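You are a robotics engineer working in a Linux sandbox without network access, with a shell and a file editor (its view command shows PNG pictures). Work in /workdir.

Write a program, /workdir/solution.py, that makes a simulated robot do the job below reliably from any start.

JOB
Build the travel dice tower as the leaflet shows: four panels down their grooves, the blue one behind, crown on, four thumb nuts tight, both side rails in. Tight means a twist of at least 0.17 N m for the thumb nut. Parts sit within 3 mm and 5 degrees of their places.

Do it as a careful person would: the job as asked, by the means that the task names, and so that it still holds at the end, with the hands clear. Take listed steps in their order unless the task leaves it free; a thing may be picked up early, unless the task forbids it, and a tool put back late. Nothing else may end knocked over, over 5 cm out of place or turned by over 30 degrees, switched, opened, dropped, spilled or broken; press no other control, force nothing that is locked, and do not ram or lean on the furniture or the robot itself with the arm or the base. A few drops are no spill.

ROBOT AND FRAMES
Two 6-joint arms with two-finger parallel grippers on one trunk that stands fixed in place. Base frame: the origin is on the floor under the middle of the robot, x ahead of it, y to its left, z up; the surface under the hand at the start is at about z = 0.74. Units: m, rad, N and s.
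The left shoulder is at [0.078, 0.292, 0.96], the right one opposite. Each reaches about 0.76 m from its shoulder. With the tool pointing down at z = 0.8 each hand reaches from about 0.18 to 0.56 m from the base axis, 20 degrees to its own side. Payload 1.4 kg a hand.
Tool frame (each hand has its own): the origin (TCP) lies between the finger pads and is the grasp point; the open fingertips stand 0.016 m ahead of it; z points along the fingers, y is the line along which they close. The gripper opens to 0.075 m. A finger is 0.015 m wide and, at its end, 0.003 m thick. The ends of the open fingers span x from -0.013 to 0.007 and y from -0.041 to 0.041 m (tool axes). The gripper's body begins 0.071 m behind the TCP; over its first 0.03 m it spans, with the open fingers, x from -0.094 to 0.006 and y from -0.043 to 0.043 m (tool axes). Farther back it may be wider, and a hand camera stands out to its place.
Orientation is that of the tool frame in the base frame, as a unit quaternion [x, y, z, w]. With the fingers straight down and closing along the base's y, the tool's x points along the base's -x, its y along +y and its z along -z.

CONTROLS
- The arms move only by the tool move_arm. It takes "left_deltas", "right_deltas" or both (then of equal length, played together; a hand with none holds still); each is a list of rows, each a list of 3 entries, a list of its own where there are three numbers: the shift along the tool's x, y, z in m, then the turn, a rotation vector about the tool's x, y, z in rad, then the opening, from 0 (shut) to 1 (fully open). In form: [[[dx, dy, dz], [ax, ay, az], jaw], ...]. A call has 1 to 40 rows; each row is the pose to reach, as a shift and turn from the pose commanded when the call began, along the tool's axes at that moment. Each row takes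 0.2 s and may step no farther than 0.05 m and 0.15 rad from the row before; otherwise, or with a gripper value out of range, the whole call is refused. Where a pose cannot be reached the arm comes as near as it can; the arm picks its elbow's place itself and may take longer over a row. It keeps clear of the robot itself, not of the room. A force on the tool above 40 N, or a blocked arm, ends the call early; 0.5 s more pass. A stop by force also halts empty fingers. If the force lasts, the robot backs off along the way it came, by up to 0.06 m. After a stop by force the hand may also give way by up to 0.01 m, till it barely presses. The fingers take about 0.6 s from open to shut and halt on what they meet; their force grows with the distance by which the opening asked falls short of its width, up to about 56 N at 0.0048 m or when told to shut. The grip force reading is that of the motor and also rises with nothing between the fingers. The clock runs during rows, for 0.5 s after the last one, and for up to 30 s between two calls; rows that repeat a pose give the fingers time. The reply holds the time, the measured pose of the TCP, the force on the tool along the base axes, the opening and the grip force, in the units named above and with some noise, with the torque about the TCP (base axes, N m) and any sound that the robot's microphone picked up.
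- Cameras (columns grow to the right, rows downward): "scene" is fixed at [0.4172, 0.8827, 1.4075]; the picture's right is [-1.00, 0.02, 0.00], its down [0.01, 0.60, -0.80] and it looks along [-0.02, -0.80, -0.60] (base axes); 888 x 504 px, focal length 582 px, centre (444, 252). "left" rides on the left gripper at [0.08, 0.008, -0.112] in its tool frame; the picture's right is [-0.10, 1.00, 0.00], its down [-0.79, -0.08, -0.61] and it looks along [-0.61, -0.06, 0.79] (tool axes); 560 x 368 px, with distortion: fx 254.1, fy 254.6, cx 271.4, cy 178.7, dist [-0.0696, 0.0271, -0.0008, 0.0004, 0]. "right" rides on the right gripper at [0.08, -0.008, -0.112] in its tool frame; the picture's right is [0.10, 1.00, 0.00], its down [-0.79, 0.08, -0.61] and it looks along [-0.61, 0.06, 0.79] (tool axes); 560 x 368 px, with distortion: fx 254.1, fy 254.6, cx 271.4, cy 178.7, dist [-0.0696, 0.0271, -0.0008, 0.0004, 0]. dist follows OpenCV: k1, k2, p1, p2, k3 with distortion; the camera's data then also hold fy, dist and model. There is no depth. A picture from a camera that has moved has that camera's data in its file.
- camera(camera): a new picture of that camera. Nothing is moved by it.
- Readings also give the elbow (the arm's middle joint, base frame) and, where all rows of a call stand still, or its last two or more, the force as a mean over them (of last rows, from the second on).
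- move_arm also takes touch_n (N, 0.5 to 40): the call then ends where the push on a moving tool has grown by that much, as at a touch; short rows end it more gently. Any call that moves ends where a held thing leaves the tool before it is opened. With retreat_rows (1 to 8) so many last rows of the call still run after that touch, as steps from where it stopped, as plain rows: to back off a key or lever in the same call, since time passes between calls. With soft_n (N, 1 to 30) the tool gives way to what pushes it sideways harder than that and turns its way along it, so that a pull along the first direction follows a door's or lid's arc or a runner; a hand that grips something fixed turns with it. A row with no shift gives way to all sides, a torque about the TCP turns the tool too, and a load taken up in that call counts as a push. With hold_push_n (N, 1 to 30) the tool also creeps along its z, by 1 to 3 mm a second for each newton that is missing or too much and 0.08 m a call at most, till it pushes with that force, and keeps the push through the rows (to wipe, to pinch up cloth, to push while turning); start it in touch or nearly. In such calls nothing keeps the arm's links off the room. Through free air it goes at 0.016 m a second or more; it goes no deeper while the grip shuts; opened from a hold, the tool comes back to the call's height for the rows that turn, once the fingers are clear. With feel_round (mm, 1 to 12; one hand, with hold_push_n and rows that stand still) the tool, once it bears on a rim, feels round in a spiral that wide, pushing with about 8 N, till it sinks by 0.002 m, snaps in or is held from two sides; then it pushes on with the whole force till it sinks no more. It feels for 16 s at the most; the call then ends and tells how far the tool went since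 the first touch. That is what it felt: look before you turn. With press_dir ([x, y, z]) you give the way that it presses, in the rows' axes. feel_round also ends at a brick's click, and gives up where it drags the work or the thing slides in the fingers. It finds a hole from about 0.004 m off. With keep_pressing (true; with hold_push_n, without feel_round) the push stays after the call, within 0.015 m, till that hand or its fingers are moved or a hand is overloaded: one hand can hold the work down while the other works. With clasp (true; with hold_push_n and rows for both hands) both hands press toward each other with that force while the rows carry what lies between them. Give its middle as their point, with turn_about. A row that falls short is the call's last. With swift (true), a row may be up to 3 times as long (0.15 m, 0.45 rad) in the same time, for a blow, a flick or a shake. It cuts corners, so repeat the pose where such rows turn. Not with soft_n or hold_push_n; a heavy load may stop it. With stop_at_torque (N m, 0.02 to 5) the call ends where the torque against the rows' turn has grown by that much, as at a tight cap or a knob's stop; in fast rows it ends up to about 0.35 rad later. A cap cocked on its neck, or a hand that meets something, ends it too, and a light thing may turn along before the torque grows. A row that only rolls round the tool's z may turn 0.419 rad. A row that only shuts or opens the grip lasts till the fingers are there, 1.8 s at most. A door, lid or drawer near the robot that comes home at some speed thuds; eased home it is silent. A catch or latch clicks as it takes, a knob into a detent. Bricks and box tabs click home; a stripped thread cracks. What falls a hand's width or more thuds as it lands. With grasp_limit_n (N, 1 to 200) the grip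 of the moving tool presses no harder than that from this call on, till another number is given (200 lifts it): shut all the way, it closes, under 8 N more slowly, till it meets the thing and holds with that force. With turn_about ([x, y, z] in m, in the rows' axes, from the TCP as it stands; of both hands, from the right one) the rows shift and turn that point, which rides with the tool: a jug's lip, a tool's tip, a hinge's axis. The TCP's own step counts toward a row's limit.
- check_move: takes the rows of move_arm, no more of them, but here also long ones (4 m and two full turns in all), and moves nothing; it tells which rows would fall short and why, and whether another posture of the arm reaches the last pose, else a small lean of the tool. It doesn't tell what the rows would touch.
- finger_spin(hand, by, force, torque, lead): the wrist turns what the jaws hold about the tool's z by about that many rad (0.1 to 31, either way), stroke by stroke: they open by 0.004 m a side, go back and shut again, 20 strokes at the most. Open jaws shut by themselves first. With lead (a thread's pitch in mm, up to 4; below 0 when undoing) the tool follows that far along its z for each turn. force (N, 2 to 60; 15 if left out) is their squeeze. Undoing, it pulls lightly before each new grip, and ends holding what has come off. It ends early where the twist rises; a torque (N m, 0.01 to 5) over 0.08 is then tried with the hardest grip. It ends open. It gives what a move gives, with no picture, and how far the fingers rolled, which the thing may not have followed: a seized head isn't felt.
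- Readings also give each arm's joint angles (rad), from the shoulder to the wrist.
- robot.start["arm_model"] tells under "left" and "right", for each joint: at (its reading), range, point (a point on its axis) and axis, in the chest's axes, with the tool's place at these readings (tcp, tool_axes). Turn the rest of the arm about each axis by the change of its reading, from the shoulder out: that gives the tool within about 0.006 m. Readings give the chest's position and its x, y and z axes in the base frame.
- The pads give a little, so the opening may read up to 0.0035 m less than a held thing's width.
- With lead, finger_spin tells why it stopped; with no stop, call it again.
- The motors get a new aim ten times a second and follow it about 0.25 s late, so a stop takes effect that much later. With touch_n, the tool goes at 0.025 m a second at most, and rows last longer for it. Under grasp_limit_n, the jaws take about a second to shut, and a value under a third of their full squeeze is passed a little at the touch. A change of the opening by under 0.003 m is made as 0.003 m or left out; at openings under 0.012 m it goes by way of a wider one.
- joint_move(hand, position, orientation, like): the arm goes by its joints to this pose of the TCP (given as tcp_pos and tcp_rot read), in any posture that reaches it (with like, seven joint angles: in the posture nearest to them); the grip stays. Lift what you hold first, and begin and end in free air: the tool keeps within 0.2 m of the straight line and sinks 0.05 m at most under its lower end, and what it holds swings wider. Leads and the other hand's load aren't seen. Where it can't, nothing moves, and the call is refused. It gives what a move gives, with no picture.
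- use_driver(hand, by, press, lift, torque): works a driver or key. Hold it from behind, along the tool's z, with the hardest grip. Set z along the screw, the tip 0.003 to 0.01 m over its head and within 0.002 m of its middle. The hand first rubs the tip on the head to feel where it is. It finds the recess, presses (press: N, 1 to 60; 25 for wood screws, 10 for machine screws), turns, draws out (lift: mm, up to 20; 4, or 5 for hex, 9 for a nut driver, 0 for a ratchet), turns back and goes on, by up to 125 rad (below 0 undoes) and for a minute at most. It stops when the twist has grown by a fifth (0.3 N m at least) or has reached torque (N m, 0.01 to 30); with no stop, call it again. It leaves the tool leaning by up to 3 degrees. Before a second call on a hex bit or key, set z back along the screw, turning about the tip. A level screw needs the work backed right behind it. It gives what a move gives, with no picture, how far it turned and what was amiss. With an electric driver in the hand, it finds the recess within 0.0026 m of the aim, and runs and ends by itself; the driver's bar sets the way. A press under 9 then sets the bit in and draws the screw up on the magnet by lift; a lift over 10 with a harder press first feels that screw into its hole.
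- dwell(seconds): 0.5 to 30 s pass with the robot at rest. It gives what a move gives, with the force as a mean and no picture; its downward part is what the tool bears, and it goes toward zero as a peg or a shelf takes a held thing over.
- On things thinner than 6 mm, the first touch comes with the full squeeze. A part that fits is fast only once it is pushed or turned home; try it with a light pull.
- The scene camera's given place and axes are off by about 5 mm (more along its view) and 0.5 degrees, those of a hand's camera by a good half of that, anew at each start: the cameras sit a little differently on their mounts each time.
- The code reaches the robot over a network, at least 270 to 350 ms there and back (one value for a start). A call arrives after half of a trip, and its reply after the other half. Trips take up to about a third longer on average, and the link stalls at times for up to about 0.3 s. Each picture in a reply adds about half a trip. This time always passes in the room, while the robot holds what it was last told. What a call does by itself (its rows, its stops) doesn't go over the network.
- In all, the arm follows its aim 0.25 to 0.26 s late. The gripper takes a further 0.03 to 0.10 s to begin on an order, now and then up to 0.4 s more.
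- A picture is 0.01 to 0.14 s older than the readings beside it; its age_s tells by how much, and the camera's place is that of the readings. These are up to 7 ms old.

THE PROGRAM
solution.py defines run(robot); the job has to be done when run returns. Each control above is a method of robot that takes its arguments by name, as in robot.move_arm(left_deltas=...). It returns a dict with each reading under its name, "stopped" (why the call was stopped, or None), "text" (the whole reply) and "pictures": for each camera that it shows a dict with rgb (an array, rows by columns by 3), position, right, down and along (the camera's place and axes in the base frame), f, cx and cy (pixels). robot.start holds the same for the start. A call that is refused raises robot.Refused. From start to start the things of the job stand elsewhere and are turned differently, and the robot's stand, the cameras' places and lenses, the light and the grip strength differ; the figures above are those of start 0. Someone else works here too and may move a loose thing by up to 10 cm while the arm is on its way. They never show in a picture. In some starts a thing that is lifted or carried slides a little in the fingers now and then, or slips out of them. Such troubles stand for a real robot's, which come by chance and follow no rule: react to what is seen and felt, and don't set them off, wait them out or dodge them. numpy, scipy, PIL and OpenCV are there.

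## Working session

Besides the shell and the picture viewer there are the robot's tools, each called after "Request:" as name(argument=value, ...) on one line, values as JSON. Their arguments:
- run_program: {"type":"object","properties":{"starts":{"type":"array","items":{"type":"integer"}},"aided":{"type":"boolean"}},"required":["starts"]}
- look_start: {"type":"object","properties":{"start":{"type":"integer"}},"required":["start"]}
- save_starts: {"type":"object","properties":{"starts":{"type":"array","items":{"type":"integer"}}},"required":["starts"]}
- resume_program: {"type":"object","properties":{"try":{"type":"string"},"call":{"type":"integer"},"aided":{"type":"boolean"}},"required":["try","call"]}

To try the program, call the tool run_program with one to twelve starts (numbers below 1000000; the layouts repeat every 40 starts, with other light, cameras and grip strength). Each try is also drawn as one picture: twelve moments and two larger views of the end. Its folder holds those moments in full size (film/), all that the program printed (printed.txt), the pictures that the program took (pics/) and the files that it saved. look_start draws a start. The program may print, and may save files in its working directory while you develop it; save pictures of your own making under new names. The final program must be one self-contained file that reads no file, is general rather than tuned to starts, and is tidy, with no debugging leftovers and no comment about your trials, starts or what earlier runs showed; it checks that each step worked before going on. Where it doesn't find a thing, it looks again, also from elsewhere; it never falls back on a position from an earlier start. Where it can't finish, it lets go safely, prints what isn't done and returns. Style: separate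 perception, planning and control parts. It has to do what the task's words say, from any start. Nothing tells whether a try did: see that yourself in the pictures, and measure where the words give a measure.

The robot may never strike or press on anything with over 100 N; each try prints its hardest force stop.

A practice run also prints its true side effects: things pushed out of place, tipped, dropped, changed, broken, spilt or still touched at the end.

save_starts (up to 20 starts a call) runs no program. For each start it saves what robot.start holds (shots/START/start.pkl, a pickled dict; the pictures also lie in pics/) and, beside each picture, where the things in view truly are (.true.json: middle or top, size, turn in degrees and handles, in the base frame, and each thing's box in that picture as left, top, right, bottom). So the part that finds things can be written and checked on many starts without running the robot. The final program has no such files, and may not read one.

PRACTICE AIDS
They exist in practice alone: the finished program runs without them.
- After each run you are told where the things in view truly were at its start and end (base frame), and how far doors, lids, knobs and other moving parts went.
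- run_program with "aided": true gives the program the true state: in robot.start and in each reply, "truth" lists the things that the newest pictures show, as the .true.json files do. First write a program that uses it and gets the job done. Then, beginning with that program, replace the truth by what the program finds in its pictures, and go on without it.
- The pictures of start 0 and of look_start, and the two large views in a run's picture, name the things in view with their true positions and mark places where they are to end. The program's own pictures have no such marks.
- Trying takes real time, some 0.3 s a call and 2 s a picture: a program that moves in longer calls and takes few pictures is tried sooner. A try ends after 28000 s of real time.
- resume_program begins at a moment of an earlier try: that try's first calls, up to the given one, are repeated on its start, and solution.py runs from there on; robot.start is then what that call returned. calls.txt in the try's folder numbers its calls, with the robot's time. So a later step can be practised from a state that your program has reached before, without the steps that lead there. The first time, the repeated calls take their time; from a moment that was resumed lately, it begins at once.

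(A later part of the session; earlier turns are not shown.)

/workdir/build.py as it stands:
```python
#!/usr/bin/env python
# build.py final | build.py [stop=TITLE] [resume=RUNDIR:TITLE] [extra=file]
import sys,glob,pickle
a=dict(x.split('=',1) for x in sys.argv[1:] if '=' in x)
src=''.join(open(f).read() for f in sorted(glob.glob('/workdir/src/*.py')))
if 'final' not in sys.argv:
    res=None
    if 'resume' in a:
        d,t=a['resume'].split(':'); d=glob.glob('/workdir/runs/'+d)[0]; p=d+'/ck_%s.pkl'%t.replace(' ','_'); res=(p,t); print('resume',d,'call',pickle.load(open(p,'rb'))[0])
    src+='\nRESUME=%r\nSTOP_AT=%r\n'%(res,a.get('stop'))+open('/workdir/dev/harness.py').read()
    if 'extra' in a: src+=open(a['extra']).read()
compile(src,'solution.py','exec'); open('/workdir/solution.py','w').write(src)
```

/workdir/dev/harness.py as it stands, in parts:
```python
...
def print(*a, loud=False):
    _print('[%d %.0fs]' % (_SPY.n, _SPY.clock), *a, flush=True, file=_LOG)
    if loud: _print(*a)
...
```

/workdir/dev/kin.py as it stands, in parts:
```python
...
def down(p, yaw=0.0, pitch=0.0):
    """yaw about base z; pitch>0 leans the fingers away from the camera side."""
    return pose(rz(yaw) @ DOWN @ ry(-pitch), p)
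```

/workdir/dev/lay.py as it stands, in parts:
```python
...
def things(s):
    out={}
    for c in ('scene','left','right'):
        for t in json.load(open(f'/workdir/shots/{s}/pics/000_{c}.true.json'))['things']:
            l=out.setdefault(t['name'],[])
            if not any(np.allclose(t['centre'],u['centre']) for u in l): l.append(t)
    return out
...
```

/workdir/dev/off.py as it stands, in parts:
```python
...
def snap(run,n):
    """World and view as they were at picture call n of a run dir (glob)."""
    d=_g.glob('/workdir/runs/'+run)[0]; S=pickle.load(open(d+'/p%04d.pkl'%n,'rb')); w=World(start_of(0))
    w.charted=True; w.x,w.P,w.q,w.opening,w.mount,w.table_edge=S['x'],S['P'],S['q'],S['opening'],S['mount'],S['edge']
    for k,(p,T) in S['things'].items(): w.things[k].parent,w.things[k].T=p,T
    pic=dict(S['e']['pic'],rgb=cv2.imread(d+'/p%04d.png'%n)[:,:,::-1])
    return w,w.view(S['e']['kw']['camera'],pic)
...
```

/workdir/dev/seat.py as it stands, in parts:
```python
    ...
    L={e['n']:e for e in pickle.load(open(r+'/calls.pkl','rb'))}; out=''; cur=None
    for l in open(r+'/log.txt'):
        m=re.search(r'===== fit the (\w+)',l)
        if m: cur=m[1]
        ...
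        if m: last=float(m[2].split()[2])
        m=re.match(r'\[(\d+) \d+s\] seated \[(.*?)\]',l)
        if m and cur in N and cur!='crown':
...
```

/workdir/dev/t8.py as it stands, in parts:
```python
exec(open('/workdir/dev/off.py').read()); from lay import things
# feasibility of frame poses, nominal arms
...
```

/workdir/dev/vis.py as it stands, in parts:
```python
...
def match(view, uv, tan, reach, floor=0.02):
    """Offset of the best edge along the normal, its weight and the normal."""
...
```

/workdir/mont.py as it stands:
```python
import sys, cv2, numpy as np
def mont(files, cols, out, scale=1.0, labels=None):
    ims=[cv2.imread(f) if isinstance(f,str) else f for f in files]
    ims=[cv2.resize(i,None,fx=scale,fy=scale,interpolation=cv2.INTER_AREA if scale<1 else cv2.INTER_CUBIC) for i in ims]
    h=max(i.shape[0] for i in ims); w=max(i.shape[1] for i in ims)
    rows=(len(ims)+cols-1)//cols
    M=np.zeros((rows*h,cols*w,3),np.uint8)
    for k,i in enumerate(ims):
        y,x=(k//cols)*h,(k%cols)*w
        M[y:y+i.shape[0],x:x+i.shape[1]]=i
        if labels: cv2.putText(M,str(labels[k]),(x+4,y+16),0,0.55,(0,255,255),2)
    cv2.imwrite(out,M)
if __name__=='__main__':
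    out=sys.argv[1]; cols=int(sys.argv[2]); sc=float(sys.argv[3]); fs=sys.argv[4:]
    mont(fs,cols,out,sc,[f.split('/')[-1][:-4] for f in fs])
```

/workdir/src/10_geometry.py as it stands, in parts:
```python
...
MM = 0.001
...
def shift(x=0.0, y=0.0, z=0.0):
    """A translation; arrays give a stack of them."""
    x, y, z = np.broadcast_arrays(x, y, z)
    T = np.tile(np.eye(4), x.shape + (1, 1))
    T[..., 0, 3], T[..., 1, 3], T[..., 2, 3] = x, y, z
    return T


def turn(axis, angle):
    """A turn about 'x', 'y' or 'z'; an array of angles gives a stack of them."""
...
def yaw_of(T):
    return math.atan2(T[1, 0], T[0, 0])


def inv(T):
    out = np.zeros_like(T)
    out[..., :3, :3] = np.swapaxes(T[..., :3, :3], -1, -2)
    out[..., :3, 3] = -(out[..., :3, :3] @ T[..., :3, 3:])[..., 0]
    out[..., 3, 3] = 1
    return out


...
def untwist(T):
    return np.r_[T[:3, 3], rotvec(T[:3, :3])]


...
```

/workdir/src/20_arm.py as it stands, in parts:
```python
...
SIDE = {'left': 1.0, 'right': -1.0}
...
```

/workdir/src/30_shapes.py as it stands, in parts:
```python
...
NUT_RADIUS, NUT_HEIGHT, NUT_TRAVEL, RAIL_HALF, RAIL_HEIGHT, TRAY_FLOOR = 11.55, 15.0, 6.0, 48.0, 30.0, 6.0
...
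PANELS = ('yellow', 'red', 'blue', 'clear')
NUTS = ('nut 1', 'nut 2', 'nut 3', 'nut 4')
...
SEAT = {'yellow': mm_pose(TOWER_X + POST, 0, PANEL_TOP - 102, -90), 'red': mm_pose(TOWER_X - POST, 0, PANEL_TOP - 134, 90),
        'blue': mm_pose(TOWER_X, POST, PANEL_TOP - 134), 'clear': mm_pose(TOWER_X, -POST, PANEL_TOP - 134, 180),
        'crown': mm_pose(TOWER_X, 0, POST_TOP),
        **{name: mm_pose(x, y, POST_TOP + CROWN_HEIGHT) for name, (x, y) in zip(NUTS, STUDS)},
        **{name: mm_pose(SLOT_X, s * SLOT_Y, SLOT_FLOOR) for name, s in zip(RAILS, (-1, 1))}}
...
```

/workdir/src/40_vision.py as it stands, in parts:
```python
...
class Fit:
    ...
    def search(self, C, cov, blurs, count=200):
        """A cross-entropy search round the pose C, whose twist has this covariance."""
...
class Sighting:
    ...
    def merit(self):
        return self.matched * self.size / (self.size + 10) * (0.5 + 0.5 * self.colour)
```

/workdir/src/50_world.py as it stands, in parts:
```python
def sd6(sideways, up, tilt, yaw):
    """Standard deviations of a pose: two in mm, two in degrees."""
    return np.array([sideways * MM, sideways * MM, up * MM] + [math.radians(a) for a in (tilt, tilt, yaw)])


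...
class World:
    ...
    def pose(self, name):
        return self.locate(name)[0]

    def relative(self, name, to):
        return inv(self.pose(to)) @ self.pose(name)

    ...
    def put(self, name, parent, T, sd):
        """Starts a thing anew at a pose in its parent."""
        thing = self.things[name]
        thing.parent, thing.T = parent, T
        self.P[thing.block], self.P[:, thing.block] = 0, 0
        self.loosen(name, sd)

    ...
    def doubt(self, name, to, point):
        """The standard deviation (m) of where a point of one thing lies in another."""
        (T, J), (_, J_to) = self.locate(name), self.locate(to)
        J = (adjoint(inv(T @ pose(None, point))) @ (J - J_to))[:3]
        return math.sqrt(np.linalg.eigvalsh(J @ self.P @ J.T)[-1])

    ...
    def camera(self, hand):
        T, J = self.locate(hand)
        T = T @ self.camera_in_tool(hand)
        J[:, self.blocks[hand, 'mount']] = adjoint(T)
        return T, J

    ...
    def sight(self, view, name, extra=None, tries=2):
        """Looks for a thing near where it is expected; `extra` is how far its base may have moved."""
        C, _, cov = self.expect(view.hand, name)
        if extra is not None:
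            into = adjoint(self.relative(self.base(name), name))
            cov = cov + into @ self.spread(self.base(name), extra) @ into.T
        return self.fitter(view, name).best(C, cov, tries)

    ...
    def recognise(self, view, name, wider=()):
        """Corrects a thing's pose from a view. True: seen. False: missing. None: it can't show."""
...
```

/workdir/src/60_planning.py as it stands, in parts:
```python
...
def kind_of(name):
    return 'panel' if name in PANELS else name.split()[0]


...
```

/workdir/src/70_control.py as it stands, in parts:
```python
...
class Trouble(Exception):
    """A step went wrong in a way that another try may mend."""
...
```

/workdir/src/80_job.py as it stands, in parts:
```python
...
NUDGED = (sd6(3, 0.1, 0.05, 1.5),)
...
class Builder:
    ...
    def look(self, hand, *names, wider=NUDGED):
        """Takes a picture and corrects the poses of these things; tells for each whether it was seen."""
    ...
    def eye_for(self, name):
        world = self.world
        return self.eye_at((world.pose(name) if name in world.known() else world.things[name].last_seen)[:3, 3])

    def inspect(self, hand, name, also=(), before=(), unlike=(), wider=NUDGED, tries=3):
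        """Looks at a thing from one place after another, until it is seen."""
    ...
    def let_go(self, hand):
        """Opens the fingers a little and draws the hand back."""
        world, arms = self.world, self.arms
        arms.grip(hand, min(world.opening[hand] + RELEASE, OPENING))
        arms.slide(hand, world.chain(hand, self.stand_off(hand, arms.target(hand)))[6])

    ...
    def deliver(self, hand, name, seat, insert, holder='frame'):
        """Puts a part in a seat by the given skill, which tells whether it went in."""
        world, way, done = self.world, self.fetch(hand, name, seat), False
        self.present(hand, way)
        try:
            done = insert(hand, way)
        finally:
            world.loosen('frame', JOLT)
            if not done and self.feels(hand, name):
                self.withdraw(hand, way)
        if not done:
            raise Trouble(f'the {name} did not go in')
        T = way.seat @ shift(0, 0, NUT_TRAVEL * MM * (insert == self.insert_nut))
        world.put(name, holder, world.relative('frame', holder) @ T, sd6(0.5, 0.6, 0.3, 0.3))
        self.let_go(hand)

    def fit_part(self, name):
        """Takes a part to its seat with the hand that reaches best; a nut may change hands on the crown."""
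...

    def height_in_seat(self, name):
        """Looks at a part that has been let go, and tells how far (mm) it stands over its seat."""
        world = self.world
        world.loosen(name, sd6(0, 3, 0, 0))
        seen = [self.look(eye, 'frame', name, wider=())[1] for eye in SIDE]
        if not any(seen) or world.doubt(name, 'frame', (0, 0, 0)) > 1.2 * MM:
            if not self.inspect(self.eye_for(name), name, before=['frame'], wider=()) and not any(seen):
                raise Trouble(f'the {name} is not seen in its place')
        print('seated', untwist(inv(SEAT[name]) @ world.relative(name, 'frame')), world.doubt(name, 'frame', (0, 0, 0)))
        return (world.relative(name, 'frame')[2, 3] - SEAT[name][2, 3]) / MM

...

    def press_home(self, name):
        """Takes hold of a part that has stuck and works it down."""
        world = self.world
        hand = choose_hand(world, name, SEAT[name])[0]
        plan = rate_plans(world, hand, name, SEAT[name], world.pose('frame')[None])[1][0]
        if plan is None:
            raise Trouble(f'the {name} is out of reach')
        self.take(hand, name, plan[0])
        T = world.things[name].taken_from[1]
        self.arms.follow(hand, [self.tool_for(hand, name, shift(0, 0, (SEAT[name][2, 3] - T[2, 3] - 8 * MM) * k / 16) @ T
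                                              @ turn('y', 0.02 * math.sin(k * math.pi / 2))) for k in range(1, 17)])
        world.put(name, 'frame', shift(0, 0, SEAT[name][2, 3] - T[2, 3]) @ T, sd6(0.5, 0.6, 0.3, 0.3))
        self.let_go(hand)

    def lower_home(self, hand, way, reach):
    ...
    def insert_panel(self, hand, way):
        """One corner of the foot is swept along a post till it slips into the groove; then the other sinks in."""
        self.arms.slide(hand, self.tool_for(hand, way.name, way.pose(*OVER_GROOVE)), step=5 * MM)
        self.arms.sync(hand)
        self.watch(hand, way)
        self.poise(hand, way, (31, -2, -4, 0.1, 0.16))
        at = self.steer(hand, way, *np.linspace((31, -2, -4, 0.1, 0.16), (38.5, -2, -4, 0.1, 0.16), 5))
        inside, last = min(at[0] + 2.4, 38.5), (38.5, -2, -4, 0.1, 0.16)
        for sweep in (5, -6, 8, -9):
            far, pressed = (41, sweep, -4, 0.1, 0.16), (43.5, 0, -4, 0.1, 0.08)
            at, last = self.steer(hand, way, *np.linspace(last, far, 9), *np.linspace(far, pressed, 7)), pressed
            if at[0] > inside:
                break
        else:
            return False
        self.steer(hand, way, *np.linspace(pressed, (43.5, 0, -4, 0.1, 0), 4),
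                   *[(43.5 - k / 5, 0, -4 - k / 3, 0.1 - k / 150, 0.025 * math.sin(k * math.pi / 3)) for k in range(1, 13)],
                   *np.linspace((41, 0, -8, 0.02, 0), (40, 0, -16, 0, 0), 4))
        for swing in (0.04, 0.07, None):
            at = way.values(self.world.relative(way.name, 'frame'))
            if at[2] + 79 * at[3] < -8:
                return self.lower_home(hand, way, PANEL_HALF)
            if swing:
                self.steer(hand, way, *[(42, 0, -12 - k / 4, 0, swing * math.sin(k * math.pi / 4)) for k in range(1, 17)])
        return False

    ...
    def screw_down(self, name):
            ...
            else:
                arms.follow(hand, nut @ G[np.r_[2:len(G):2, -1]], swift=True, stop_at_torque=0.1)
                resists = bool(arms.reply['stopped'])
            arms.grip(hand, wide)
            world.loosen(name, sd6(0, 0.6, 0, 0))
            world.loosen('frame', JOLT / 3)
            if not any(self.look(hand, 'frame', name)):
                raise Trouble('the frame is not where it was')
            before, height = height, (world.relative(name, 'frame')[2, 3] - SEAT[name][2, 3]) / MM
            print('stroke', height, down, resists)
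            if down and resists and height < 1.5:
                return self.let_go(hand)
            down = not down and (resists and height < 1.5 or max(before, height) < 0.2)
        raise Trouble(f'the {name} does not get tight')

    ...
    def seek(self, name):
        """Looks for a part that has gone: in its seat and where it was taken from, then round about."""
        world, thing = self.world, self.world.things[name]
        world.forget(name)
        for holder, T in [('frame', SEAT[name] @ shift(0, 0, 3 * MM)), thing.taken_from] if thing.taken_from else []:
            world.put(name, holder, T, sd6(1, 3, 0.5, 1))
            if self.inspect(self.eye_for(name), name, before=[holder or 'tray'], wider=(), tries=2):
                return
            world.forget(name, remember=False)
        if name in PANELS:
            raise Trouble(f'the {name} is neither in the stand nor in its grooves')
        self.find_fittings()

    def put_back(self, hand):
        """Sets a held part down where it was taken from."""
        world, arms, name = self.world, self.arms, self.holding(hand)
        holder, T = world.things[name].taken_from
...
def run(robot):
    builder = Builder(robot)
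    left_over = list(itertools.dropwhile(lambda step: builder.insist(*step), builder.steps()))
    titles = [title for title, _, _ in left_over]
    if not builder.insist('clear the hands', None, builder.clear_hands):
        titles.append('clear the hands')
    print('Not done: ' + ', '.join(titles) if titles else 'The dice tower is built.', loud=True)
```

```bash
cd /workdir && cat > dev/t16.py <<'EOF'
exec(open('/workdir/dev/off.py').read())
import re
for r in sorted(sum((_g.glob('/workdir/runs/'+a) for a in sys.argv[1:]),[])):
    cur=None; done=set(); run=r.split('/')[-1]
    for l in open(r+'/log.txt'):
        m=re.search(r'===== fit the (\w+)',l)
        if m: cur=m[1]
        m=re.match(r'\[(\d+) \d+s\] seated \[(.*?)\]',l)
        if m and cur in PANELS+('crown',) and cur not in done:
            done.add(cur); n=int(m[1]); h=float(m[2].split()[2])*1e3
            if abs(h)<1.3: continue
            for k in (n-1,n):
                if not os.path.exists(r+'/p%04d.pkl'%k): continue
                w,v=snap(run,k); T0=w.things[cur].T; S=SEAT[cur]@turn('z',round(yaw_of(inv(SEAT[cur])@T0)/(math.pi/2))*math.pi/2)
                w.put(cur,'frame',S,sd6(.4,.2,.2,.2)); w.recognise(v,'frame',NUDGED); out=[]
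                for dz in (-2.5,0,2.5,5,7.5,10):
                    w.put(cur,'frame',shift(0,0,dz*MM)@S,sd6(.4,.2,.2,.2)); s=w.sight(v,cur,tries=0)
                    out.append('%.2f(%.1f)'%(s.merit(),(inv(w.pose('frame')@S)@w.camera(v.hand)[0]@s.C)[2,3]*1e3) if s else '-')
                print(run[4:],cur,k,v.hand[0],'%.1f'%h,' '.join(out),'n%d'%(s.size if s else 0))
EOF
python dev/t16.py '02[45]*'
```

```text
start73 red 133 l 2.2 0.58(-2.1) 0.64(0.4) 0.74(2.4) 0.49(4.9) 0.56(7.2) 0.42(10.1) n156
start73 red 134 r 2.2 0.48(-2.4) 0.70(-0.7) 0.27(2.8) 0.23(5.0) 0.21(7.4) 0.18(10.4) n93
start75 red 98 l 2.1 0.26(-1.9) 0.40(0.4) 0.69(2.0) 0.39(4.5) 0.36(7.7) 0.24(10.0) n134
start75 red 99 r 2.1 0.82(-1.9) 0.82(-1.2) 0.64(3.7) 0.66(4.6) 0.28(7.3) 0.29(10.3) n190
start75 clear 170 l 1.9 0.46(-2.6) 0.43(0.1) 0.51(2.3) 0.47(4.9) 0.46(7.5) 0.47(10.0) n50
start75 clear 171 r 1.9 0.65(-2.3) 0.74(-0.1) 0.75(2.0) 0.36(5.0) 0.61(7.8) 0.56(10.0) n56
start82 red 102 l 2.1 0.22(-2.4) 0.34(0.3) 0.57(2.2) 0.42(4.3) 0.28(7.5) 0.28(9.7) n116
start82 red 103 r 2.1 0.47(-2.8) 0.53(0.1) 0.38(2.8) 0.37(4.5) 0.32(6.9) 0.31(9.6) n100
start82 blue 145 l 1.3 0.31(-2.2) 0.47(0.0) 0.43(2.7) 0.45(5.1) 0.34(7.3) 0.28(9.7) n36
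start82 blue 146 r 1.3 0.56(-2.0) 0.50(-0.0) 0.51(2.5) 0.49(4.9) 0.16(7.5) 0.37(10.0) n38
start115 red 105 l 2.4 0.28(-2.3) 0.51(0.6) 0.61(2.3) 0.32(4.9) 0.42(7.5) 0.32(9.6) n115
start115 red 106 r 2.4 0.89(-2.0) 0.89(-1.0) 0.65(3.3) 0.58(4.3) 0.39(7.3) 0.42(9.6) n181
start115 blue 149 r -1.4 0.67(-1.8) 0.66(-0.3) 0.57(2.3) 0.63(4.6) 0.61(7.2) 0.34(9.8) n57
start115 clear 175 l 6.0 0.46(-2.6) 0.56(0.2) 0.38(2.4) 0.27(5.1) 0.39(7.6) 0.42(9.6) n40
start115 clear 176 r 6.0 0.83(-2.4) 0.84(-0.1) 0.86(2.3) 0.84(4.8) 0.82(7.3) 0.81(9.8) n79
start51 red 96 l 2.6 0.49(-2.0) 0.71(0.5) 0.74(2.1) 0.54(4.4) 0.59(7.0) 0.48(9.3) n145
start51 red 97 r 2.6 0.79(-2.1) 0.81(-1.0) 0.68(3.8) 0.71(5.1) 0.40(7.1) 0.38(9.8) n175
start51 clear 181 l 1.6 0.67(-2.3) 0.72(-0.1) 0.69(2.5) 0.70(5.0) 0.73(7.6) 0.73(9.7) n68
start51 clear 182 r 1.6 0.73(-2.5) 0.73(-0.1) 0.75(2.3) 0.73(4.7) 0.60(7.8) 0.57(10.1) n52
start66 red 98 l 2.7 0.41(-2.1) 0.58(0.9) 0.74(1.9) 0.49(5.0) 0.38(7.6) 0.40(9.9) n139
start66 red 99 r 2.7 0.74(-1.1) 0.81(0.1) 0.66(2.7) 0.62(4.2) 0.26(7.5) 0.32(10.0) n170
start66 blue 138 r 1.7 0.76(-2.2) 0.77(-0.1) 0.77(2.4) 0.76(5.0) 0.77(7.3) 0.80(9.9) n85
start66 blue 139 r 1.7 0.74(-2.3) 0.75(-0.1) 0.78(2.4) 0.78(5.0) 0.77(7.3) 0.79(9.9) n85
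start66 clear 166 l 6.9 0.24(-2.4) 0.55(0.1) 0.41(2.5) 0.34(5.0) 0.40(7.5) 0.26(10.1) n50
start66 clear 167 r 6.9 0.66(-2.4) 0.68(0.2) 0.67(2.4) 0.67(5.0) 0.69(7.5) 0.66(10.0) n76
```

```bash
cd /workdir && cat > dev/groove.py <<'EOF'
import sys,re,glob
for r in sorted(sum((glob.glob('/workdir/runs/'+a) for a in sys.argv[1:]),[])):
    out=''
    for l in open(r+'/log.txt'):
        m=re.search(r'===== fit the (yellow|red|blue|clear)',l)
        if m: out+='  '+m[1][0]
        m=re.search(r'steer \[ *(38.5|43.5|40\.|42\.) .* -> \[(.*?)\]',l)
        if m: v=[float(x) for x in m[2].split()]; out+={'38.5':' %.1f>','43.5':' %.1f','40.':' (%.1f)','42.':' {%.1f}'}[m[1]]%v[0]
    print(r[-8:],out)
EOF
python dev/groove.py '02[345]*'
```

```text
_start42   y 35.2> 39.9 (38.6)  r 34.3> 39.3 (38.8)  b
_start43   y 34.6> 38.6 (39.1)  r 34.6> 38.9 (37.9)  b 36.9> 41.2 (39.5)  c 36.3> 40.4 (39.4)
_start57   y 34.6> 38.4 (37.6)  r 34.5> 39.2 (38.6)  b 36.4> 41.1 (39.1)  c 35.1> 40.1 (39.3)
_start65   y 34.1> 38.2 (37.8)  r 36.1> 39.7 (39.0)  b 35.7> 40.5 (39.7)  c 34.9> 39.9 (39.2)
_start44   y 34.5> 37.7 (37.7)  r 33.9> 38.9 (38.5)  b 36.3> 41.0 (38.7)  c 35.4> 39.3 (39.4)
_start73   y 35.2> 39.4 (39.0)  r 34.7> 39.7 (39.0)  b 36.1> 41.3 (38.7)  c 35.7> 39.3 (38.9)
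_start75   y 33.8> 38.0 (37.5)  r 35.3> 39.3 (39.2)  b 36.8> 41.4 (38.9)  c 36.0> 39.6 (38.8)
_start82   y 36.7> 41.2 (39.5)  r 33.7> 39.1 (37.9)  b 36.3> 40.7 (39.1)  c 35.8> 40.7 (39.9)
start115   y 34.0> 38.1 (37.0)  r 34.7> 39.6 (39.0)  b 36.7> 40.9 (38.2)  c 35.7> 39.2 (39.2)
_start51   y 34.9> 39.0 (38.6)  r 34.6> 39.1 (38.3)  b 35.3> 40.0 (38.5)  c 36.2> 38.3 37.5 38.3 38.0 37.4> 38.2 37.7 38.7 (38.2)
_start66   y 34.9> 39.4 (37.9)  r 34.5> 39.1 (38.6)  b 37.0> 38.9 (37.7)  c 35.0> 36.1 35.3 40.4 (40.2)
_start79   y 35.0> 38.3 (37.9)  r 34.2> 39.0 (38.5)  b 36.3> 39.7 (39.0)  c 37.5> 38.7 (38.7)
```

```bash
cd /workdir && cat > /tmp/e4.py <<'EOF'
from dev.ed import *
sub(80, '''            if at[0] > inside:
                break
        else:
            return False
''', '''            if at[0] > inside:
                break
''')
sub(80, '''        T = way.seat @ shift(0, 0, NUT_TRAVEL * MM * (insert == self.insert_nut))
        world.put(name, holder, world.relative('frame', holder) @ T, sd6(0.5, 0.6, 0.3, 0.3))
        self.let_go(hand)
''', '''        T = way.seat @ shift(0, 0, NUT_TRAVEL * MM * (insert == self.insert_nut))
        drop = max((world.relative(name, 'frame') - T)[2, 3] / MM, 0)
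        world.put(name, holder, world.relative('frame', holder) @ T, sd6(0.5, 1.2 + 0.5 * drop, 0.3, 0.3))
        self.let_go(hand)
''')
cut(80, '''    def height_in_seat(self, name):''', '''    def press_home(''', '''    def stands_high(self, name):
        """Looks at a part that has been let go, and tells whether it has stuck on its way down."""
        world = self.world
        seen = [self.look(eye, 'frame', name, wider=())[1] for eye in SIDE]
        if not any(seen) or world.doubt(name, 'frame', (0, 0, 0)) > 2 * MM:
            if not self.inspect(self.eye_for(name), name, before=['frame'], wider=()) and not any(seen):
                raise Trouble(f'the {name} is not seen in its place')
        print('seated', untwist(inv(SEAT[name]) @ world.relative(name, 'frame')), world.doubt(name, 'frame', (0, 0, 0)))
        height = (world.relative(name, 'frame') - SEAT[name])[2, 3]
        return height > {'panel': 4, 'nut': NUT_TRAVEL + 3.5}.get(kind_of(name), 2) * MM

    def check_seated(self, name):
        """Sees that a part is in its seat, and presses it home if it stands high."""
        if self.stands_high(name):
            self.press_home(name)
            if self.stands_high(name):
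                raise Trouble(f'the {name} does not go home')
        if name not in NUTS:
            self.note_home(name, 0.4)

    def note_home(self, name, doubt):
        T = self.world.things[name].T
        self.world.put(name, 'frame', shift(0, 0, (SEAT[name] - T)[2, 3]) @ T, sd6(0.5, doubt, 0.3, 0.3))

''')
sub(80, '''        world.put(name, 'frame', shift(0, 0, SEAT[name][2, 3] - T[2, 3]) @ T, sd6(0.5, 0.6, 0.3, 0.3))
        self.let_go(hand)
''', '''        world.put(name, 'frame', T, sd6(0.5, 0.6, 0.3, 0.3))
        self.note_home(name, 1.5)
        self.let_go(hand)
''')
EOF
python /tmp/e4.py; grep -n "def stands_high" -A42 src/80_job.py
```

```text
327:    def stands_high(self, name):
328-        """Looks at a part that has been let go, and tells whether it has stuck on its way down."""
329-        world = self.world
330-        seen = [self.look(eye, 'frame', name, wider=())[1] for eye in SIDE]
331-        if not any(seen) or world.doubt(name, 'frame', (0, 0, 0)) > 2 * MM:
332-            if not self.inspect(self.eye_for(name), name, before=['frame'], wider=()) and not any(seen):
333-                raise Trouble(f'the {name} is not seen in its place')
334-        print('seated', untwist(inv(SEAT[name]) @ world.relative(name, 'frame')), world.doubt(name, 'frame', (0, 0, 0)))
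335-        height = (world.relative(name, 'frame') - SEAT[name])[2, 3]
336-        return height > {'panel': 4, 'nut': NUT_TRAVEL + 3.5}.get(kind_of(name), 2) * MM
337-
338-    def check_seated(self, name):
339-        """Sees that a part is in its seat, and presses it home if it stands high."""
340-        if self.stands_high(name):
341-            self.press_home(name)
342-            if self.stands_high(name):
343-                raise Trouble(f'the {name} does not go home')
344-        if name not in NUTS:
345-            self.note_home(name, 0.4)
346-
347-    def note_home(self, name, doubt):
348-        T = self.world.things[name].T
349-        self.world.put(name, 'frame', shift(0, 0, (SEAT[name] - T)[2, 3]) @ T, sd6(0.5, doubt, 0.3, 0.3))
350-
351-    def press_home(self, name):
352-        """Takes hold of a part that has stuck and works it down."""
353-        world = self.world
354-        hand = choose_hand(world, name, SEAT[name])[0]
355-        plan = rate_plans(world, hand, name, SEAT[name], world.pose('frame')[None])[1][0]
356-        if plan is None:
357-            raise Trouble(f'the {name} is out of reach')
358-        self.take(hand, name, plan[0])
359-        T = world.things[name].taken_from[1]
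360-        self.arms.follow(hand, [self.tool_for(hand, name, shift(0, 0, (SEAT[name][2, 3] - T[2, 3] - 8 * MM) * k / 16) @ T
361-                                              @ turn('y', 0.02 * math.sin(k * math.pi / 2))) for k in range(1, 17)])
362-        world.put(name, 'frame', T, sd6(0.5, 0.6, 0.3, 0.3))
363-        self.note_home(name, 1.5)
364-        self.let_go(hand)
365-
366-    def lower_home(self, hand, way, reach):
367-        """Lets a part that has entered down into its seat, as far as the fingers have room."""
368-        lifts = np.arange(0, 30, 2)
369-        tools = shift(0, 0, lifts * MM) @ way.seat @ inv(self.world.relative(way.name, hand))
```

```bash
cd /workdir && cat > /tmp/e5.py <<'EOF'
from dev.ed import *
sub(80, '''        height = (world.relative(name, 'frame') - SEAT[name])[2, 3]
        return height > {'panel': 4, 'nut': NUT_TRAVEL + 3.5}.get(kind_of(name), 2) * MM
''', '''        return name not in NUTS and self.over_seat(name) > (4 if name in PANELS else 2)

    def over_seat(self, name):
        """How far (mm) a part is above its seat."""
        return (self.world.relative(name, 'frame') - SEAT[name])[2, 3] / MM
''')
sub(80, '''        if name not in NUTS:
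            self.note_home(name, 0.4)

    def note_home(self, name, doubt):
        T = self.world.things[name].T
        self.world.put(name, 'frame', shift(0, 0, (SEAT[name] - T)[2, 3]) @ T, sd6(0.5, doubt, 0.3, 0.3))
''', '''        if name in PANELS:
            self.note_home(name, self.world.things[name].T, 0.4)

    def note_home(self, name, T, doubt):
        """Takes a part that had the pose T in the frame to have sunk into its seat."""
        self.world.put(name, 'frame', shift(0, 0, (SEAT[name] - T)[2, 3]) @ T, sd6(0.5, doubt, 0.3, 0.3))
''')
sub(80, '''        world.put(name, 'frame', T, sd6(0.5, 0.6, 0.3, 0.3))
        self.note_home(name, 1.5)
''', '''        self.note_home(name, T, 1.2)
''')
sub(80, '''            before, height = height, (world.relative(name, 'frame')[2, 3] - SEAT[name][2, 3]) / MM
''', '''            before, height = height, self.over_seat(name)
''')
EOF
python /tmp/e5.py; python build.py; cp -r src bak/src_026
```

```text
(no output)
```

Request:
run_program(starts=[47,55,70,71,45,49,59,68], aided=true)

```text
start 47: the program ran to its end; ended at 2592 s after 989 calls; force stops 0; side effects: none; picture: runs/026_start47/film.png
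truly, at the start (base frame, m): tower frame middle [0.322, 0.081, 0.827], turned 66.0 degrees; short yellow panel middle [0.285, 0.408, 0.798], turned -90.0 degrees; clear panel middle [0.31, 0.292, 0.815], turned -90.0 degrees; blue panel middle [0.395, 0.408, 0.815], turned -90.0 degrees; tall red panel middle [0.369, 0.292, 0.814], turned -90.0 degrees; square crown middle [0.372, -0.173, 0.752], turned -90.0 degrees; side rail middle [0.28, -0.288, 0.761], turned -90.0 degrees; side rail middle [0.28, -0.162, 0.761], turned -90.0 degrees; thumb nut middle [0.401, -0.261, 0.753], turned 103.0 degrees; thumb nut middle [0.411, -0.328, 0.753], turned -90.0 degrees; thumb nut middle [0.361, -0.274, 0.753], turned 86.0 degrees; thumb nut middle [0.363, -0.324, 0.753], turned -157.0 degrees; fittings tray middle [0.35, -0.225, 0.746], turned -90.0 degrees; panel stand middle [0.34, 0.35, 0.753], turned -90.0 degrees; travel tower leaflet middle [0.659, -0.157, 0.873], turned -77.0 degrees
truly, at the end (base frame, m): tower frame middle [0.329, 0.047, 0.827], turned -74.0 degrees; short yellow panel middle [0.32, 0.08, 0.841], turned -164.0 degrees; clear panel middle [0.272, 0.087, 0.825], turned -74.0 degrees; blue panel middle [0.358, 0.112, 0.825], turned 106.0 degrees; tall red panel middle [0.309, 0.12, 0.825], turned 16.0 degrees; square crown middle [0.314, 0.1, 0.899], turned -164.0 degrees; side rail middle [0.281, -0.29, 0.761], turned -90.0 degrees; side rail middle [0.28, -0.164, 0.761], turned -90.0 degrees; thumb nut middle [0.647, 0.262, 0.751], turned 23.0 degrees; thumb nut middle [0.259, 0.131, 0.912], turned -36.0 degrees; thumb nut middle [0.283, 0.044, 0.912], turned 74.0 degrees; thumb nut middle [0.345, 0.155, 0.912], turned 176.0 degrees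; panel stand middle [0.34, 0.35, 0.753], turned -90.0 degrees; fittings tray middle [0.35, -0.227, 0.746], turned -90.0 degrees; red t-shirt middle [0.544, 0.627, 0.79], its own corners (two of the hem, then the upper outer ends) [[0.501, 0.528, 0.746], [0.519, 0.56, 0.745], [0.584, 0.53, 0.774], [0.569, 0.53, 0.748]], the middle of its top edge [0.566, 0.685, 0.823], 12% lying open; washing basket middle [0.55, 0.63, 0.782], turned -180.0 degrees
fit the nut 1: the left hand finds no place to look from
fit the nut 2: the right arm stopped: stopped in row 10 (right hand): the held thing left the tool; the commanded pose is now the measured one
fit the nut 4: the right arm stopped: stopped in row 6 (right hand): the held thing left the tool; the commanded pose is now the measured one
fit the nut 4: the left arm has no free way
fit the nut 4: the nut 4 is not where it was
fit the nut 4: the right arm has no free way
fit the nut 4: the fingers missed the nut 4
tighten the nut 4: the fingers missed the nut 4
tighten the nut 4: not found: nut 4
tighten the nut 4: not found: nut 4
tighten the nut 4: not found: nut 4
tighten the nut 4: not found: nut 4
tighten the nut 4: not found: nut 4
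tighten the nut 4: not found: nut 4
NOT DONE tighten the nut 4

start 55: the program ran to its end; ended at 1549 s after 622 calls; force stops 0; side effects: none; picture: runs/026_start55/film.png
truly, at the start (base frame, m): tower frame middle [0.522, -0.091, 0.827], turned -6.0 degrees; short yellow panel middle [0.39, 0.27, 0.798], turned -94.0 degrees; clear panel middle [0.406, 0.152, 0.815], turned -94.0 degrees; blue panel middle [0.499, 0.261, 0.815], turned -94.0 degrees; tall red panel middle [0.465, 0.148, 0.814], turned -94.0 degrees; square crown middle [0.512, -0.317, 0.752], turned -90.0 degrees; side rail middle [0.421, -0.432, 0.761], turned -90.0 degrees; side rail middle [0.42, -0.306, 0.761], turned -90.0 degrees; thumb nut middle [0.552, -0.416, 0.753], turned -90.0 degrees; thumb nut middle [0.552, -0.472, 0.753], turned -90.0 degrees; thumb nut middle [0.489, -0.433, 0.753], turned 179.0 degrees; thumb nut middle [0.494, -0.472, 0.753], turned -90.0 degrees; panel stand middle [0.44, 0.208, 0.753], turned -94.0 degrees; fittings tray middle [0.491, -0.369, 0.746], turned -90.0 degrees; red t-shirt middle [0.694, 0.476, 0.79], its own corners (two of the hem, then the upper outer ends) [[0.651, 0.378, 0.746], [0.669, 0.41, 0.745], [0.734, 0.38, 0.774], [0.719, 0.38, 0.748]], the middle of its top edge [0.716, 0.534, 0.823], 12% lying open
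truly, at the end (base frame, m): tower frame middle [0.346, -0.059, 0.827], turned -90.0 degrees; short yellow panel middle [0.346, -0.025, 0.841], turned -180.0 degrees; clear panel middle [0.302, -0.004, 0.825], turned -90.0 degrees; blue panel middle [0.392, -0.004, 0.825], turned -90.0 degrees; tall red panel middle [0.346, 0.017, 0.825], turned 0.0 degrees; square crown middle [0.347, -0.004, 0.899], turned -90.0 degrees; side rail middle [0.302, -0.111, 0.766], turned 90.0 degrees; side rail middle [0.392, -0.111, 0.766], turned 90.0 degrees; thumb nut middle [0.391, 0.041, 0.912], turned -83.0 degrees; thumb nut middle [0.391, -0.049, 0.912], turned -91.0 degrees; thumb nut middle [0.301, 0.041, 0.912], turned 174.0 degrees; thumb nut middle [0.301, -0.049, 0.912], turned -95.0 degrees; fittings tray middle [0.491, -0.369, 0.746], turned -90.0 degrees; panel stand middle [0.44, 0.208, 0.753], turned -94.0 degrees
ALL DONE

start 70: the program ran to its end; ended at 1972 s after 736 calls; force stops 1, the hardest at 40 N; side effects: none; picture: runs/026_start70/film.png
truly, at the start (base frame, m): tower frame middle [0.331, 0.125, 0.827], turned -75.0 degrees; short yellow panel middle [0.318, 0.46, 0.798], turned -92.0 degrees; clear panel middle [0.338, 0.343, 0.815], turned -92.0 degrees; blue panel middle [0.428, 0.455, 0.815], turned -92.0 degrees; tall red panel middle [0.398, 0.341, 0.814], turned -92.0 degrees; square crown middle [0.429, -0.127, 0.752], turned -84.0 degrees; side rail middle [0.349, -0.25, 0.761], turned -84.0 degrees; side rail middle [0.337, -0.125, 0.761], turned -84.0 degrees; thumb nut middle [0.478, -0.221, 0.753], turned -84.0 degrees; thumb nut middle [0.483, -0.277, 0.753], turned -84.0 degrees; thumb nut middle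 [0.424, -0.215, 0.753], turned 9.0 degrees; thumb nut middle [0.426, -0.283, 0.753], turned -84.0 degrees; fittings tray middle [0.413, -0.181, 0.746], turned -84.0 degrees; panel stand middle [0.371, 0.4, 0.753], turned -92.0 degrees
truly, at the end (base frame, m): tower frame middle [0.328, 0.099, 0.827], turned -71.0 degrees; short yellow panel middle [0.317, 0.131, 0.841], turned -161.0 degrees; clear panel middle [0.268, 0.136, 0.825], turned -71.0 degrees; blue panel middle [0.353, 0.165, 0.825], turned 109.0 degrees; tall red panel middle [0.304, 0.171, 0.825], turned 19.0 degrees; square crown middle [0.311, 0.151, 0.899], turned -161.0 degrees; side rail middle [0.349, -0.25, 0.761], turned -84.0 degrees; side rail middle [0.337, -0.125, 0.761], turned -84.0 degrees; thumb nut middle [0.324, 0.204, 0.916], turned -53.0 degrees; thumb nut middle [0.282, 0.094, 0.918], turned -121.0 degrees; thumb nut middle [0.253, 0.179, 0.912], turned 1.0 degrees; thumb nut middle [0.367, 0.123, 0.918], turned -131.0 degrees; panel stand middle [0.371, 0.4, 0.753], turned -92.0 degrees; fittings tray middle [0.413, -0.181, 0.746], turned -84.0 degrees
fit the nut 2: the nut 2 is not seen in its place
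fit the nut 4: the right arm stopped: stopped in row 8 (right hand): the held thing left the tool; the commanded pose is now the measured one
tighten the nut 2: the left arm stopped: stopped in row 7 (left hand): the force on the tool passed its limit at 40 N (the readings are from after the stop); the commanded pose is now the measured one
tighten the nut 2: not found: nut 2
tighten the nut 2: not found: nut 2
tighten the nut 2: not found: nut 2
tighten the nut 2: not found: nut 2
tighten the nut 2: not found: nut 2
tighten the nut 2: not found: nut 2
NOT DONE tighten the nut 2

start 71: the program ran to its end; ended at 1499 s after 630 calls; force stops 0; side effects: none; picture: runs/026_start71/film.png
truly, at the start (base frame, m): tower frame middle [0.342, 0.045, 0.827], turned 96.0 degrees; short yellow panel middle [0.301, 0.366, 0.798], turned -92.0 degrees; clear panel middle [0.321, 0.249, 0.815], turned -92.0 degrees; blue panel middle [0.411, 0.362, 0.815], turned -92.0 degrees; tall red panel middle [0.381, 0.247, 0.814], turned -92.0 degrees; square crown middle [0.418, -0.202, 0.752], turned 76.0 degrees; side rail middle [0.32, -0.325, 0.761], turned -89.0 degrees; side rail middle [0.319, -0.199, 0.761], turned -89.0 degrees; thumb nut middle [0.451, -0.308, 0.753], turned -89.0 degrees; thumb nut middle [0.451, -0.364, 0.753], turned -89.0 degrees; thumb nut middle [0.393, -0.309, 0.753], turned -89.0 degrees; thumb nut middle [0.393, -0.365, 0.753], turned -89.0 degrees; fittings tray middle [0.389, -0.261, 0.746], turned -90.0 degrees; panel stand middle [0.354, 0.306, 0.753], turned -92.0 degrees; travel tower leaflet middle [0.704, -0.226, 0.873], turned -89.0 degrees
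truly, at the end (base frame, m): tower frame middle [0.297, 0.014, 0.827], turned -90.0 degrees; short yellow panel middle [0.297, 0.048, 0.841], turned 180.0 degrees; clear panel middle [0.252, 0.069, 0.825], turned -90.0 degrees; blue panel middle [0.342, 0.069, 0.825], turned 90.0 degrees; tall red panel middle [0.297, 0.09, 0.825], turned 0.0 degrees; square crown middle [0.297, 0.07, 0.899], turned 90.0 degrees; side rail middle [0.252, -0.037, 0.766], turned 90.0 degrees; side rail middle [0.342, -0.038, 0.766], turned -91.0 degrees; thumb nut middle [0.252, 0.114, 0.912], turned -119.0 degrees; thumb nut middle [0.342, 0.114, 0.912], turned -95.0 degrees; thumb nut middle [0.342, 0.024, 0.912], turned -148.0 degrees; thumb nut middle [0.252, 0.024, 0.912], turned -141.0 degrees; panel stand middle [0.354, 0.306, 0.753], turned -92.0 degrees; fittings tray middle [0.389, -0.261, 0.746], turned -90.0 degrees; red t-shirt middle [0.594, 0.576, 0.79], its own corners (two of the hem, then the upper outer ends) [[0.551, 0.478, 0.746], [0.569, 0.51, 0.745], [0.634, 0.48, 0.774], [0.619, 0.48, 0.748]], the middle of its top edge [0.616, 0.634, 0.823], 12% lying open; washing basket middle [0.6, 0.58, 0.782], turned 180.0 degrees
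ALL DONE

start 45: the program ran to its end; ended at 1610 s after 665 calls; force stops 0; side effects: none; picture: runs/026_start45/film.png
truly, at the start (base frame, m): tower frame middle [0.519, -0.028, 0.827], turned -162.0 degrees; short yellow panel middle [0.42, 0.303, 0.798], turned -96.0 degrees; clear panel middle [0.434, 0.185, 0.815], turned -96.0 degrees; blue panel middle [0.53, 0.293, 0.815], turned -96.0 degrees; tall red panel middle [0.493, 0.18, 0.814], turned -96.0 degrees; square crown middle [0.515, -0.28, 0.752], turned -84.0 degrees; side rail middle [0.436, -0.404, 0.761], turned -84.0 degrees; side rail middle [0.423, -0.279, 0.761], turned -84.0 degrees; thumb nut middle [0.576, -0.364, 0.753], turned 155.0 degrees; thumb nut middle [0.571, -0.43, 0.753], turned -84.0 degrees; thumb nut middle [0.507, -0.38, 0.753], turned -84.0 degrees; thumb nut middle [0.513, -0.436, 0.753], turned -84.0 degrees; panel stand middle [0.469, 0.24, 0.753], turned -96.0 degrees; fittings tray middle [0.499, -0.334, 0.746], turned -84.0 degrees
truly, at the end (base frame, m): tower frame middle [0.352, -0.021, 0.827], turned -91.0 degrees; short yellow panel middle [0.352, 0.013, 0.841], turned 179.0 degrees; clear panel middle [0.308, 0.035, 0.825], turned -91.0 degrees; blue panel middle [0.397, 0.032, 0.825], turned 89.0 degrees; tall red panel middle [0.354, 0.055, 0.825], turned -1.0 degrees; square crown middle [0.354, 0.035, 0.899], turned -91.0 degrees; side rail middle [0.305, -0.072, 0.766], turned 89.0 degrees; side rail middle [0.395, -0.074, 0.766], turned -91.0 degrees; thumb nut middle [0.399, 0.078, 0.912], turned -98.0 degrees; thumb nut middle [0.307, -0.01, 0.912], turned -36.0 degrees; thumb nut middle [0.309, 0.08, 0.912],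 turned -97.0 degrees; thumb nut middle [0.397, -0.012, 0.912], turned -124.0 degrees; fittings tray middle [0.499, -0.334, 0.746], turned -84.0 degrees; panel stand middle [0.469, 0.24, 0.753], turned -96.0 degrees
ALL DONE

start 49: the program ran to its end; ended at 1637 s after 692 calls; force stops 0; side effects: none; picture: runs/026_start49/film.png
truly, at the start (base frame, m): tower frame middle [0.461, 0.161, 0.827], turned 14.0 degrees; short yellow panel middle [0.411, 0.457, 0.798], turned -89.0 degrees; clear panel middle [0.438, 0.342, 0.815], turned -89.0 degrees; blue panel middle [0.521, 0.459, 0.815], turned -89.0 degrees; tall red panel middle [0.497, 0.343, 0.814], turned -89.0 degrees; square crown middle [0.522, -0.127, 0.752], turned -96.0 degrees; side rail middle [0.419, -0.232, 0.761], turned -96.0 degrees; side rail middle [0.432, -0.107, 0.761], turned -96.0 degrees; thumb nut middle [0.551, -0.229, 0.753], turned -96.0 degrees; thumb nut middle [0.546, -0.285, 0.753], turned -96.0 degrees; thumb nut middle [0.493, -0.224, 0.753], turned -96.0 degrees; thumb nut middle [0.488, -0.279, 0.753], turned -96.0 degrees; panel stand middle [0.467, 0.4, 0.753], turned -89.0 degrees; fittings tray middle [0.495, -0.176, 0.746], turned -96.0 degrees
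truly, at the end (base frame, m): tower frame middle [0.371, 0.108, 0.827], turned -80.0 degrees; short yellow panel middle [0.365, 0.141, 0.841], turned -170.0 degrees; clear panel middle [0.318, 0.155, 0.825], turned 100.0 degrees; blue panel middle [0.405, 0.17, 0.825], turned 100.0 degrees; tall red panel middle [0.358, 0.183, 0.825], turned 10.0 degrees; square crown middle [0.361, 0.162, 0.899], turned 10.0 degrees; side rail middle [0.335, 0.049, 0.766], turned -81.0 degrees; side rail middle [0.424, 0.064, 0.766], turned -81.0 degrees; thumb nut middle [0.31, 0.199, 0.912], turned -83.0 degrees; thumb nut middle [0.325, 0.11, 0.912], turned -87.0 degrees; thumb nut middle [0.414, 0.125, 0.912], turned -152.0 degrees; thumb nut middle [0.398, 0.214, 0.912], turned -142.0 degrees; panel stand middle [0.466, 0.4, 0.753], turned -89.0 degrees; fittings tray middle [0.495, -0.176, 0.746], turned -96.0 degrees
fit the nut 2: the right arm stopped: stopped in row 2 (right hand): the held thing left the tool; the commanded pose is now the measured one
fit the nut 2: the nut 2 is not where it was
tighten the nut 4: the fingers missed the nut 4
fit the rail 2: the rail 2 is not where it was
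ALL DONE

start 59: the program ran to its end; ended at 1459 s after 602 calls; force stops 0; side effects: none; picture: runs/026_start59/film.png
truly, at the start (base frame, m): tower frame middle [0.35, 0.063, 0.827], turned 158.0 degrees; short yellow panel middle [0.28, 0.399, 0.798], turned -93.0 degrees; clear panel middle [0.299, 0.282, 0.815], turned -93.0 degrees; blue panel middle [0.39, 0.393, 0.815], turned -93.0 degrees; tall red panel middle [0.358, 0.279, 0.814], turned -93.0 degrees; square crown middle [0.375, -0.165, 0.752], turned -84.0 degrees; side rail middle [0.295, -0.289, 0.761], turned -84.0 degrees; side rail middle [0.282, -0.164, 0.761], turned -84.0 degrees; thumb nut middle [0.423, -0.26, 0.753], turned -84.0 degrees; thumb nut middle [0.429, -0.316, 0.753], turned -84.0 degrees; thumb nut middle [0.366, -0.266, 0.753], turned -84.0 degrees; thumb nut middle [0.371, -0.321, 0.753], turned -84.0 degrees; panel stand middle [0.332, 0.338, 0.753], turned -93.0 degrees; fittings tray middle [0.358, -0.219, 0.746], turned -84.0 degrees; travel tower leaflet middle [0.648, -0.165, 0.873], turned -88.0 degrees
truly, at the end (base frame, m): tower frame middle [0.28, 0.059, 0.827], turned -89.0 degrees; short yellow panel middle [0.279, 0.093, 0.841], turned -179.0 degrees; clear panel middle [0.234, 0.113, 0.825], turned 91.0 degrees; blue panel middle [0.324, 0.115, 0.825], turned 91.0 degrees; tall red panel middle [0.278, 0.134, 0.825], turned 1.0 degrees; square crown middle [0.279, 0.114, 0.899], turned -179.0 degrees; side rail middle [0.327, 0.008, 0.766], turned 91.0 degrees; side rail middle [0.236, 0.006, 0.766], turned -88.0 degrees; thumb nut middle [0.325, 0.07, 0.912], turned -142.0 degrees; thumb nut middle [0.235, 0.068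, 0.912], turned -110.0 degrees; thumb nut middle [0.322, 0.16, 0.912], turned -110.0 degrees; thumb nut middle [0.232, 0.157, 0.912], turned -107.0 degrees; panel stand middle [0.331, 0.338, 0.753], turned -93.0 degrees; fittings tray middle [0.358, -0.219, 0.746], turned -84.0 degrees; red t-shirt middle [0.544, 0.626, 0.79], its own corners (two of the hem, then the upper outer ends) [[0.501, 0.528, 0.746], [0.519, 0.56, 0.745], [0.584, 0.53, 0.774], [0.569, 0.53, 0.748]], the middle of its top edge [0.566, 0.684, 0.823], 12% lying open; washing basket middle [0.55, 0.63, 0.782], turned 180.0 degrees
ALL DONE

start 68: the program ran to its end; ended at 1745 s after 707 calls; force stops 0; side effects: none; picture: runs/026_start68/film.png
truly, at the start (base frame, m): tower frame middle [0.415, -0.016, 0.827], turned 104.0 degrees; short yellow panel middle [0.335, 0.308, 0.798], turned -90.0 degrees; clear panel middle [0.36, 0.192, 0.815], turned -90.0 degrees; blue panel middle [0.445, 0.308, 0.815], turned -90.0 degrees; tall red panel middle [0.419, 0.192, 0.814], turned -90.0 degrees; square crown middle [0.401, -0.276, 0.752], turned -84.0 degrees; side rail middle [0.322, -0.4, 0.761], turned -84.0 degrees; side rail middle [0.308, -0.275, 0.761], turned -84.0 degrees; thumb nut middle [0.45, -0.37, 0.753], turned -84.0 degrees; thumb nut middle [0.456, -0.426, 0.753], turned -84.0 degrees; thumb nut middle [0.395, -0.387, 0.753], turned -139.0 degrees; thumb nut middle [0.399, -0.432, 0.753], turned -84.0 degrees; fittings tray middle [0.384, -0.33, 0.746], turned -84.0 degrees; panel stand middle [0.39, 0.25, 0.753], turned -90.0 degrees; red t-shirt middle [0.594, 0.526, 0.79], its own corners (two of the hem, then the upper outer ends) [[0.551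, 0.428, 0.746], [0.569, 0.46, 0.745], [0.634, 0.43, 0.774], [0.619, 0.43, 0.748]], the middle of its top edge [0.616, 0.584, 0.823], 12% lying open; washing basket middle [0.6, 0.53, 0.782], turned 180.0 degrees
truly, at the end (base frame, m): tower frame middle [0.289, -0.013, 0.827], turned -88.0 degrees; short yellow panel middle [0.288, 0.021, 0.841], turned -178.0 degrees; clear panel middle [0.242, 0.04, 0.825], turned -88.0 degrees; blue panel middle [0.332, 0.044, 0.825], turned 92.0 degrees; tall red panel middle [0.286, 0.063, 0.825], turned 2.0 degrees; square crown middle [0.287, 0.043, 0.899], turned -178.0 degrees; side rail middle [0.246, -0.067, 0.766], turned 93.0 degrees; side rail middle [0.336, -0.06, 0.77], turned -88.0 degrees; thumb nut middle [0.333, -0.001, 0.912], turned -143.0 degrees; thumb nut middle [0.243, -0.004, 0.912], turned 86.0 degrees; thumb nut middle [0.33, 0.089, 0.912], turned -136.0 degrees; thumb nut middle [0.24, 0.086, 0.912], turned -123.0 degrees; fittings tray middle [0.384, -0.33, 0.746], turned -84.0 degrees; panel stand middle [0.389, 0.25, 0.753], turned -90.0 degrees; red t-shirt middle [0.594, 0.526, 0.79], its own corners (two of the hem, then the upper outer ends) [[0.551, 0.428, 0.746], [0.569, 0.46, 0.745], [0.634, 0.43, 0.774], [0.619, 0.43, 0.748]], the middle of its top edge [0.616, 0.584, 0.823], 12% lying open; washing basket middle [0.6, 0.53, 0.782], turned 180.0 degrees
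fit the blue: the blue cannot be seen well enough over the frame
fit the rail 2: the rail 2 did not go in
fit the rail 2: the rail 2 did not go in
ALL DONE
```

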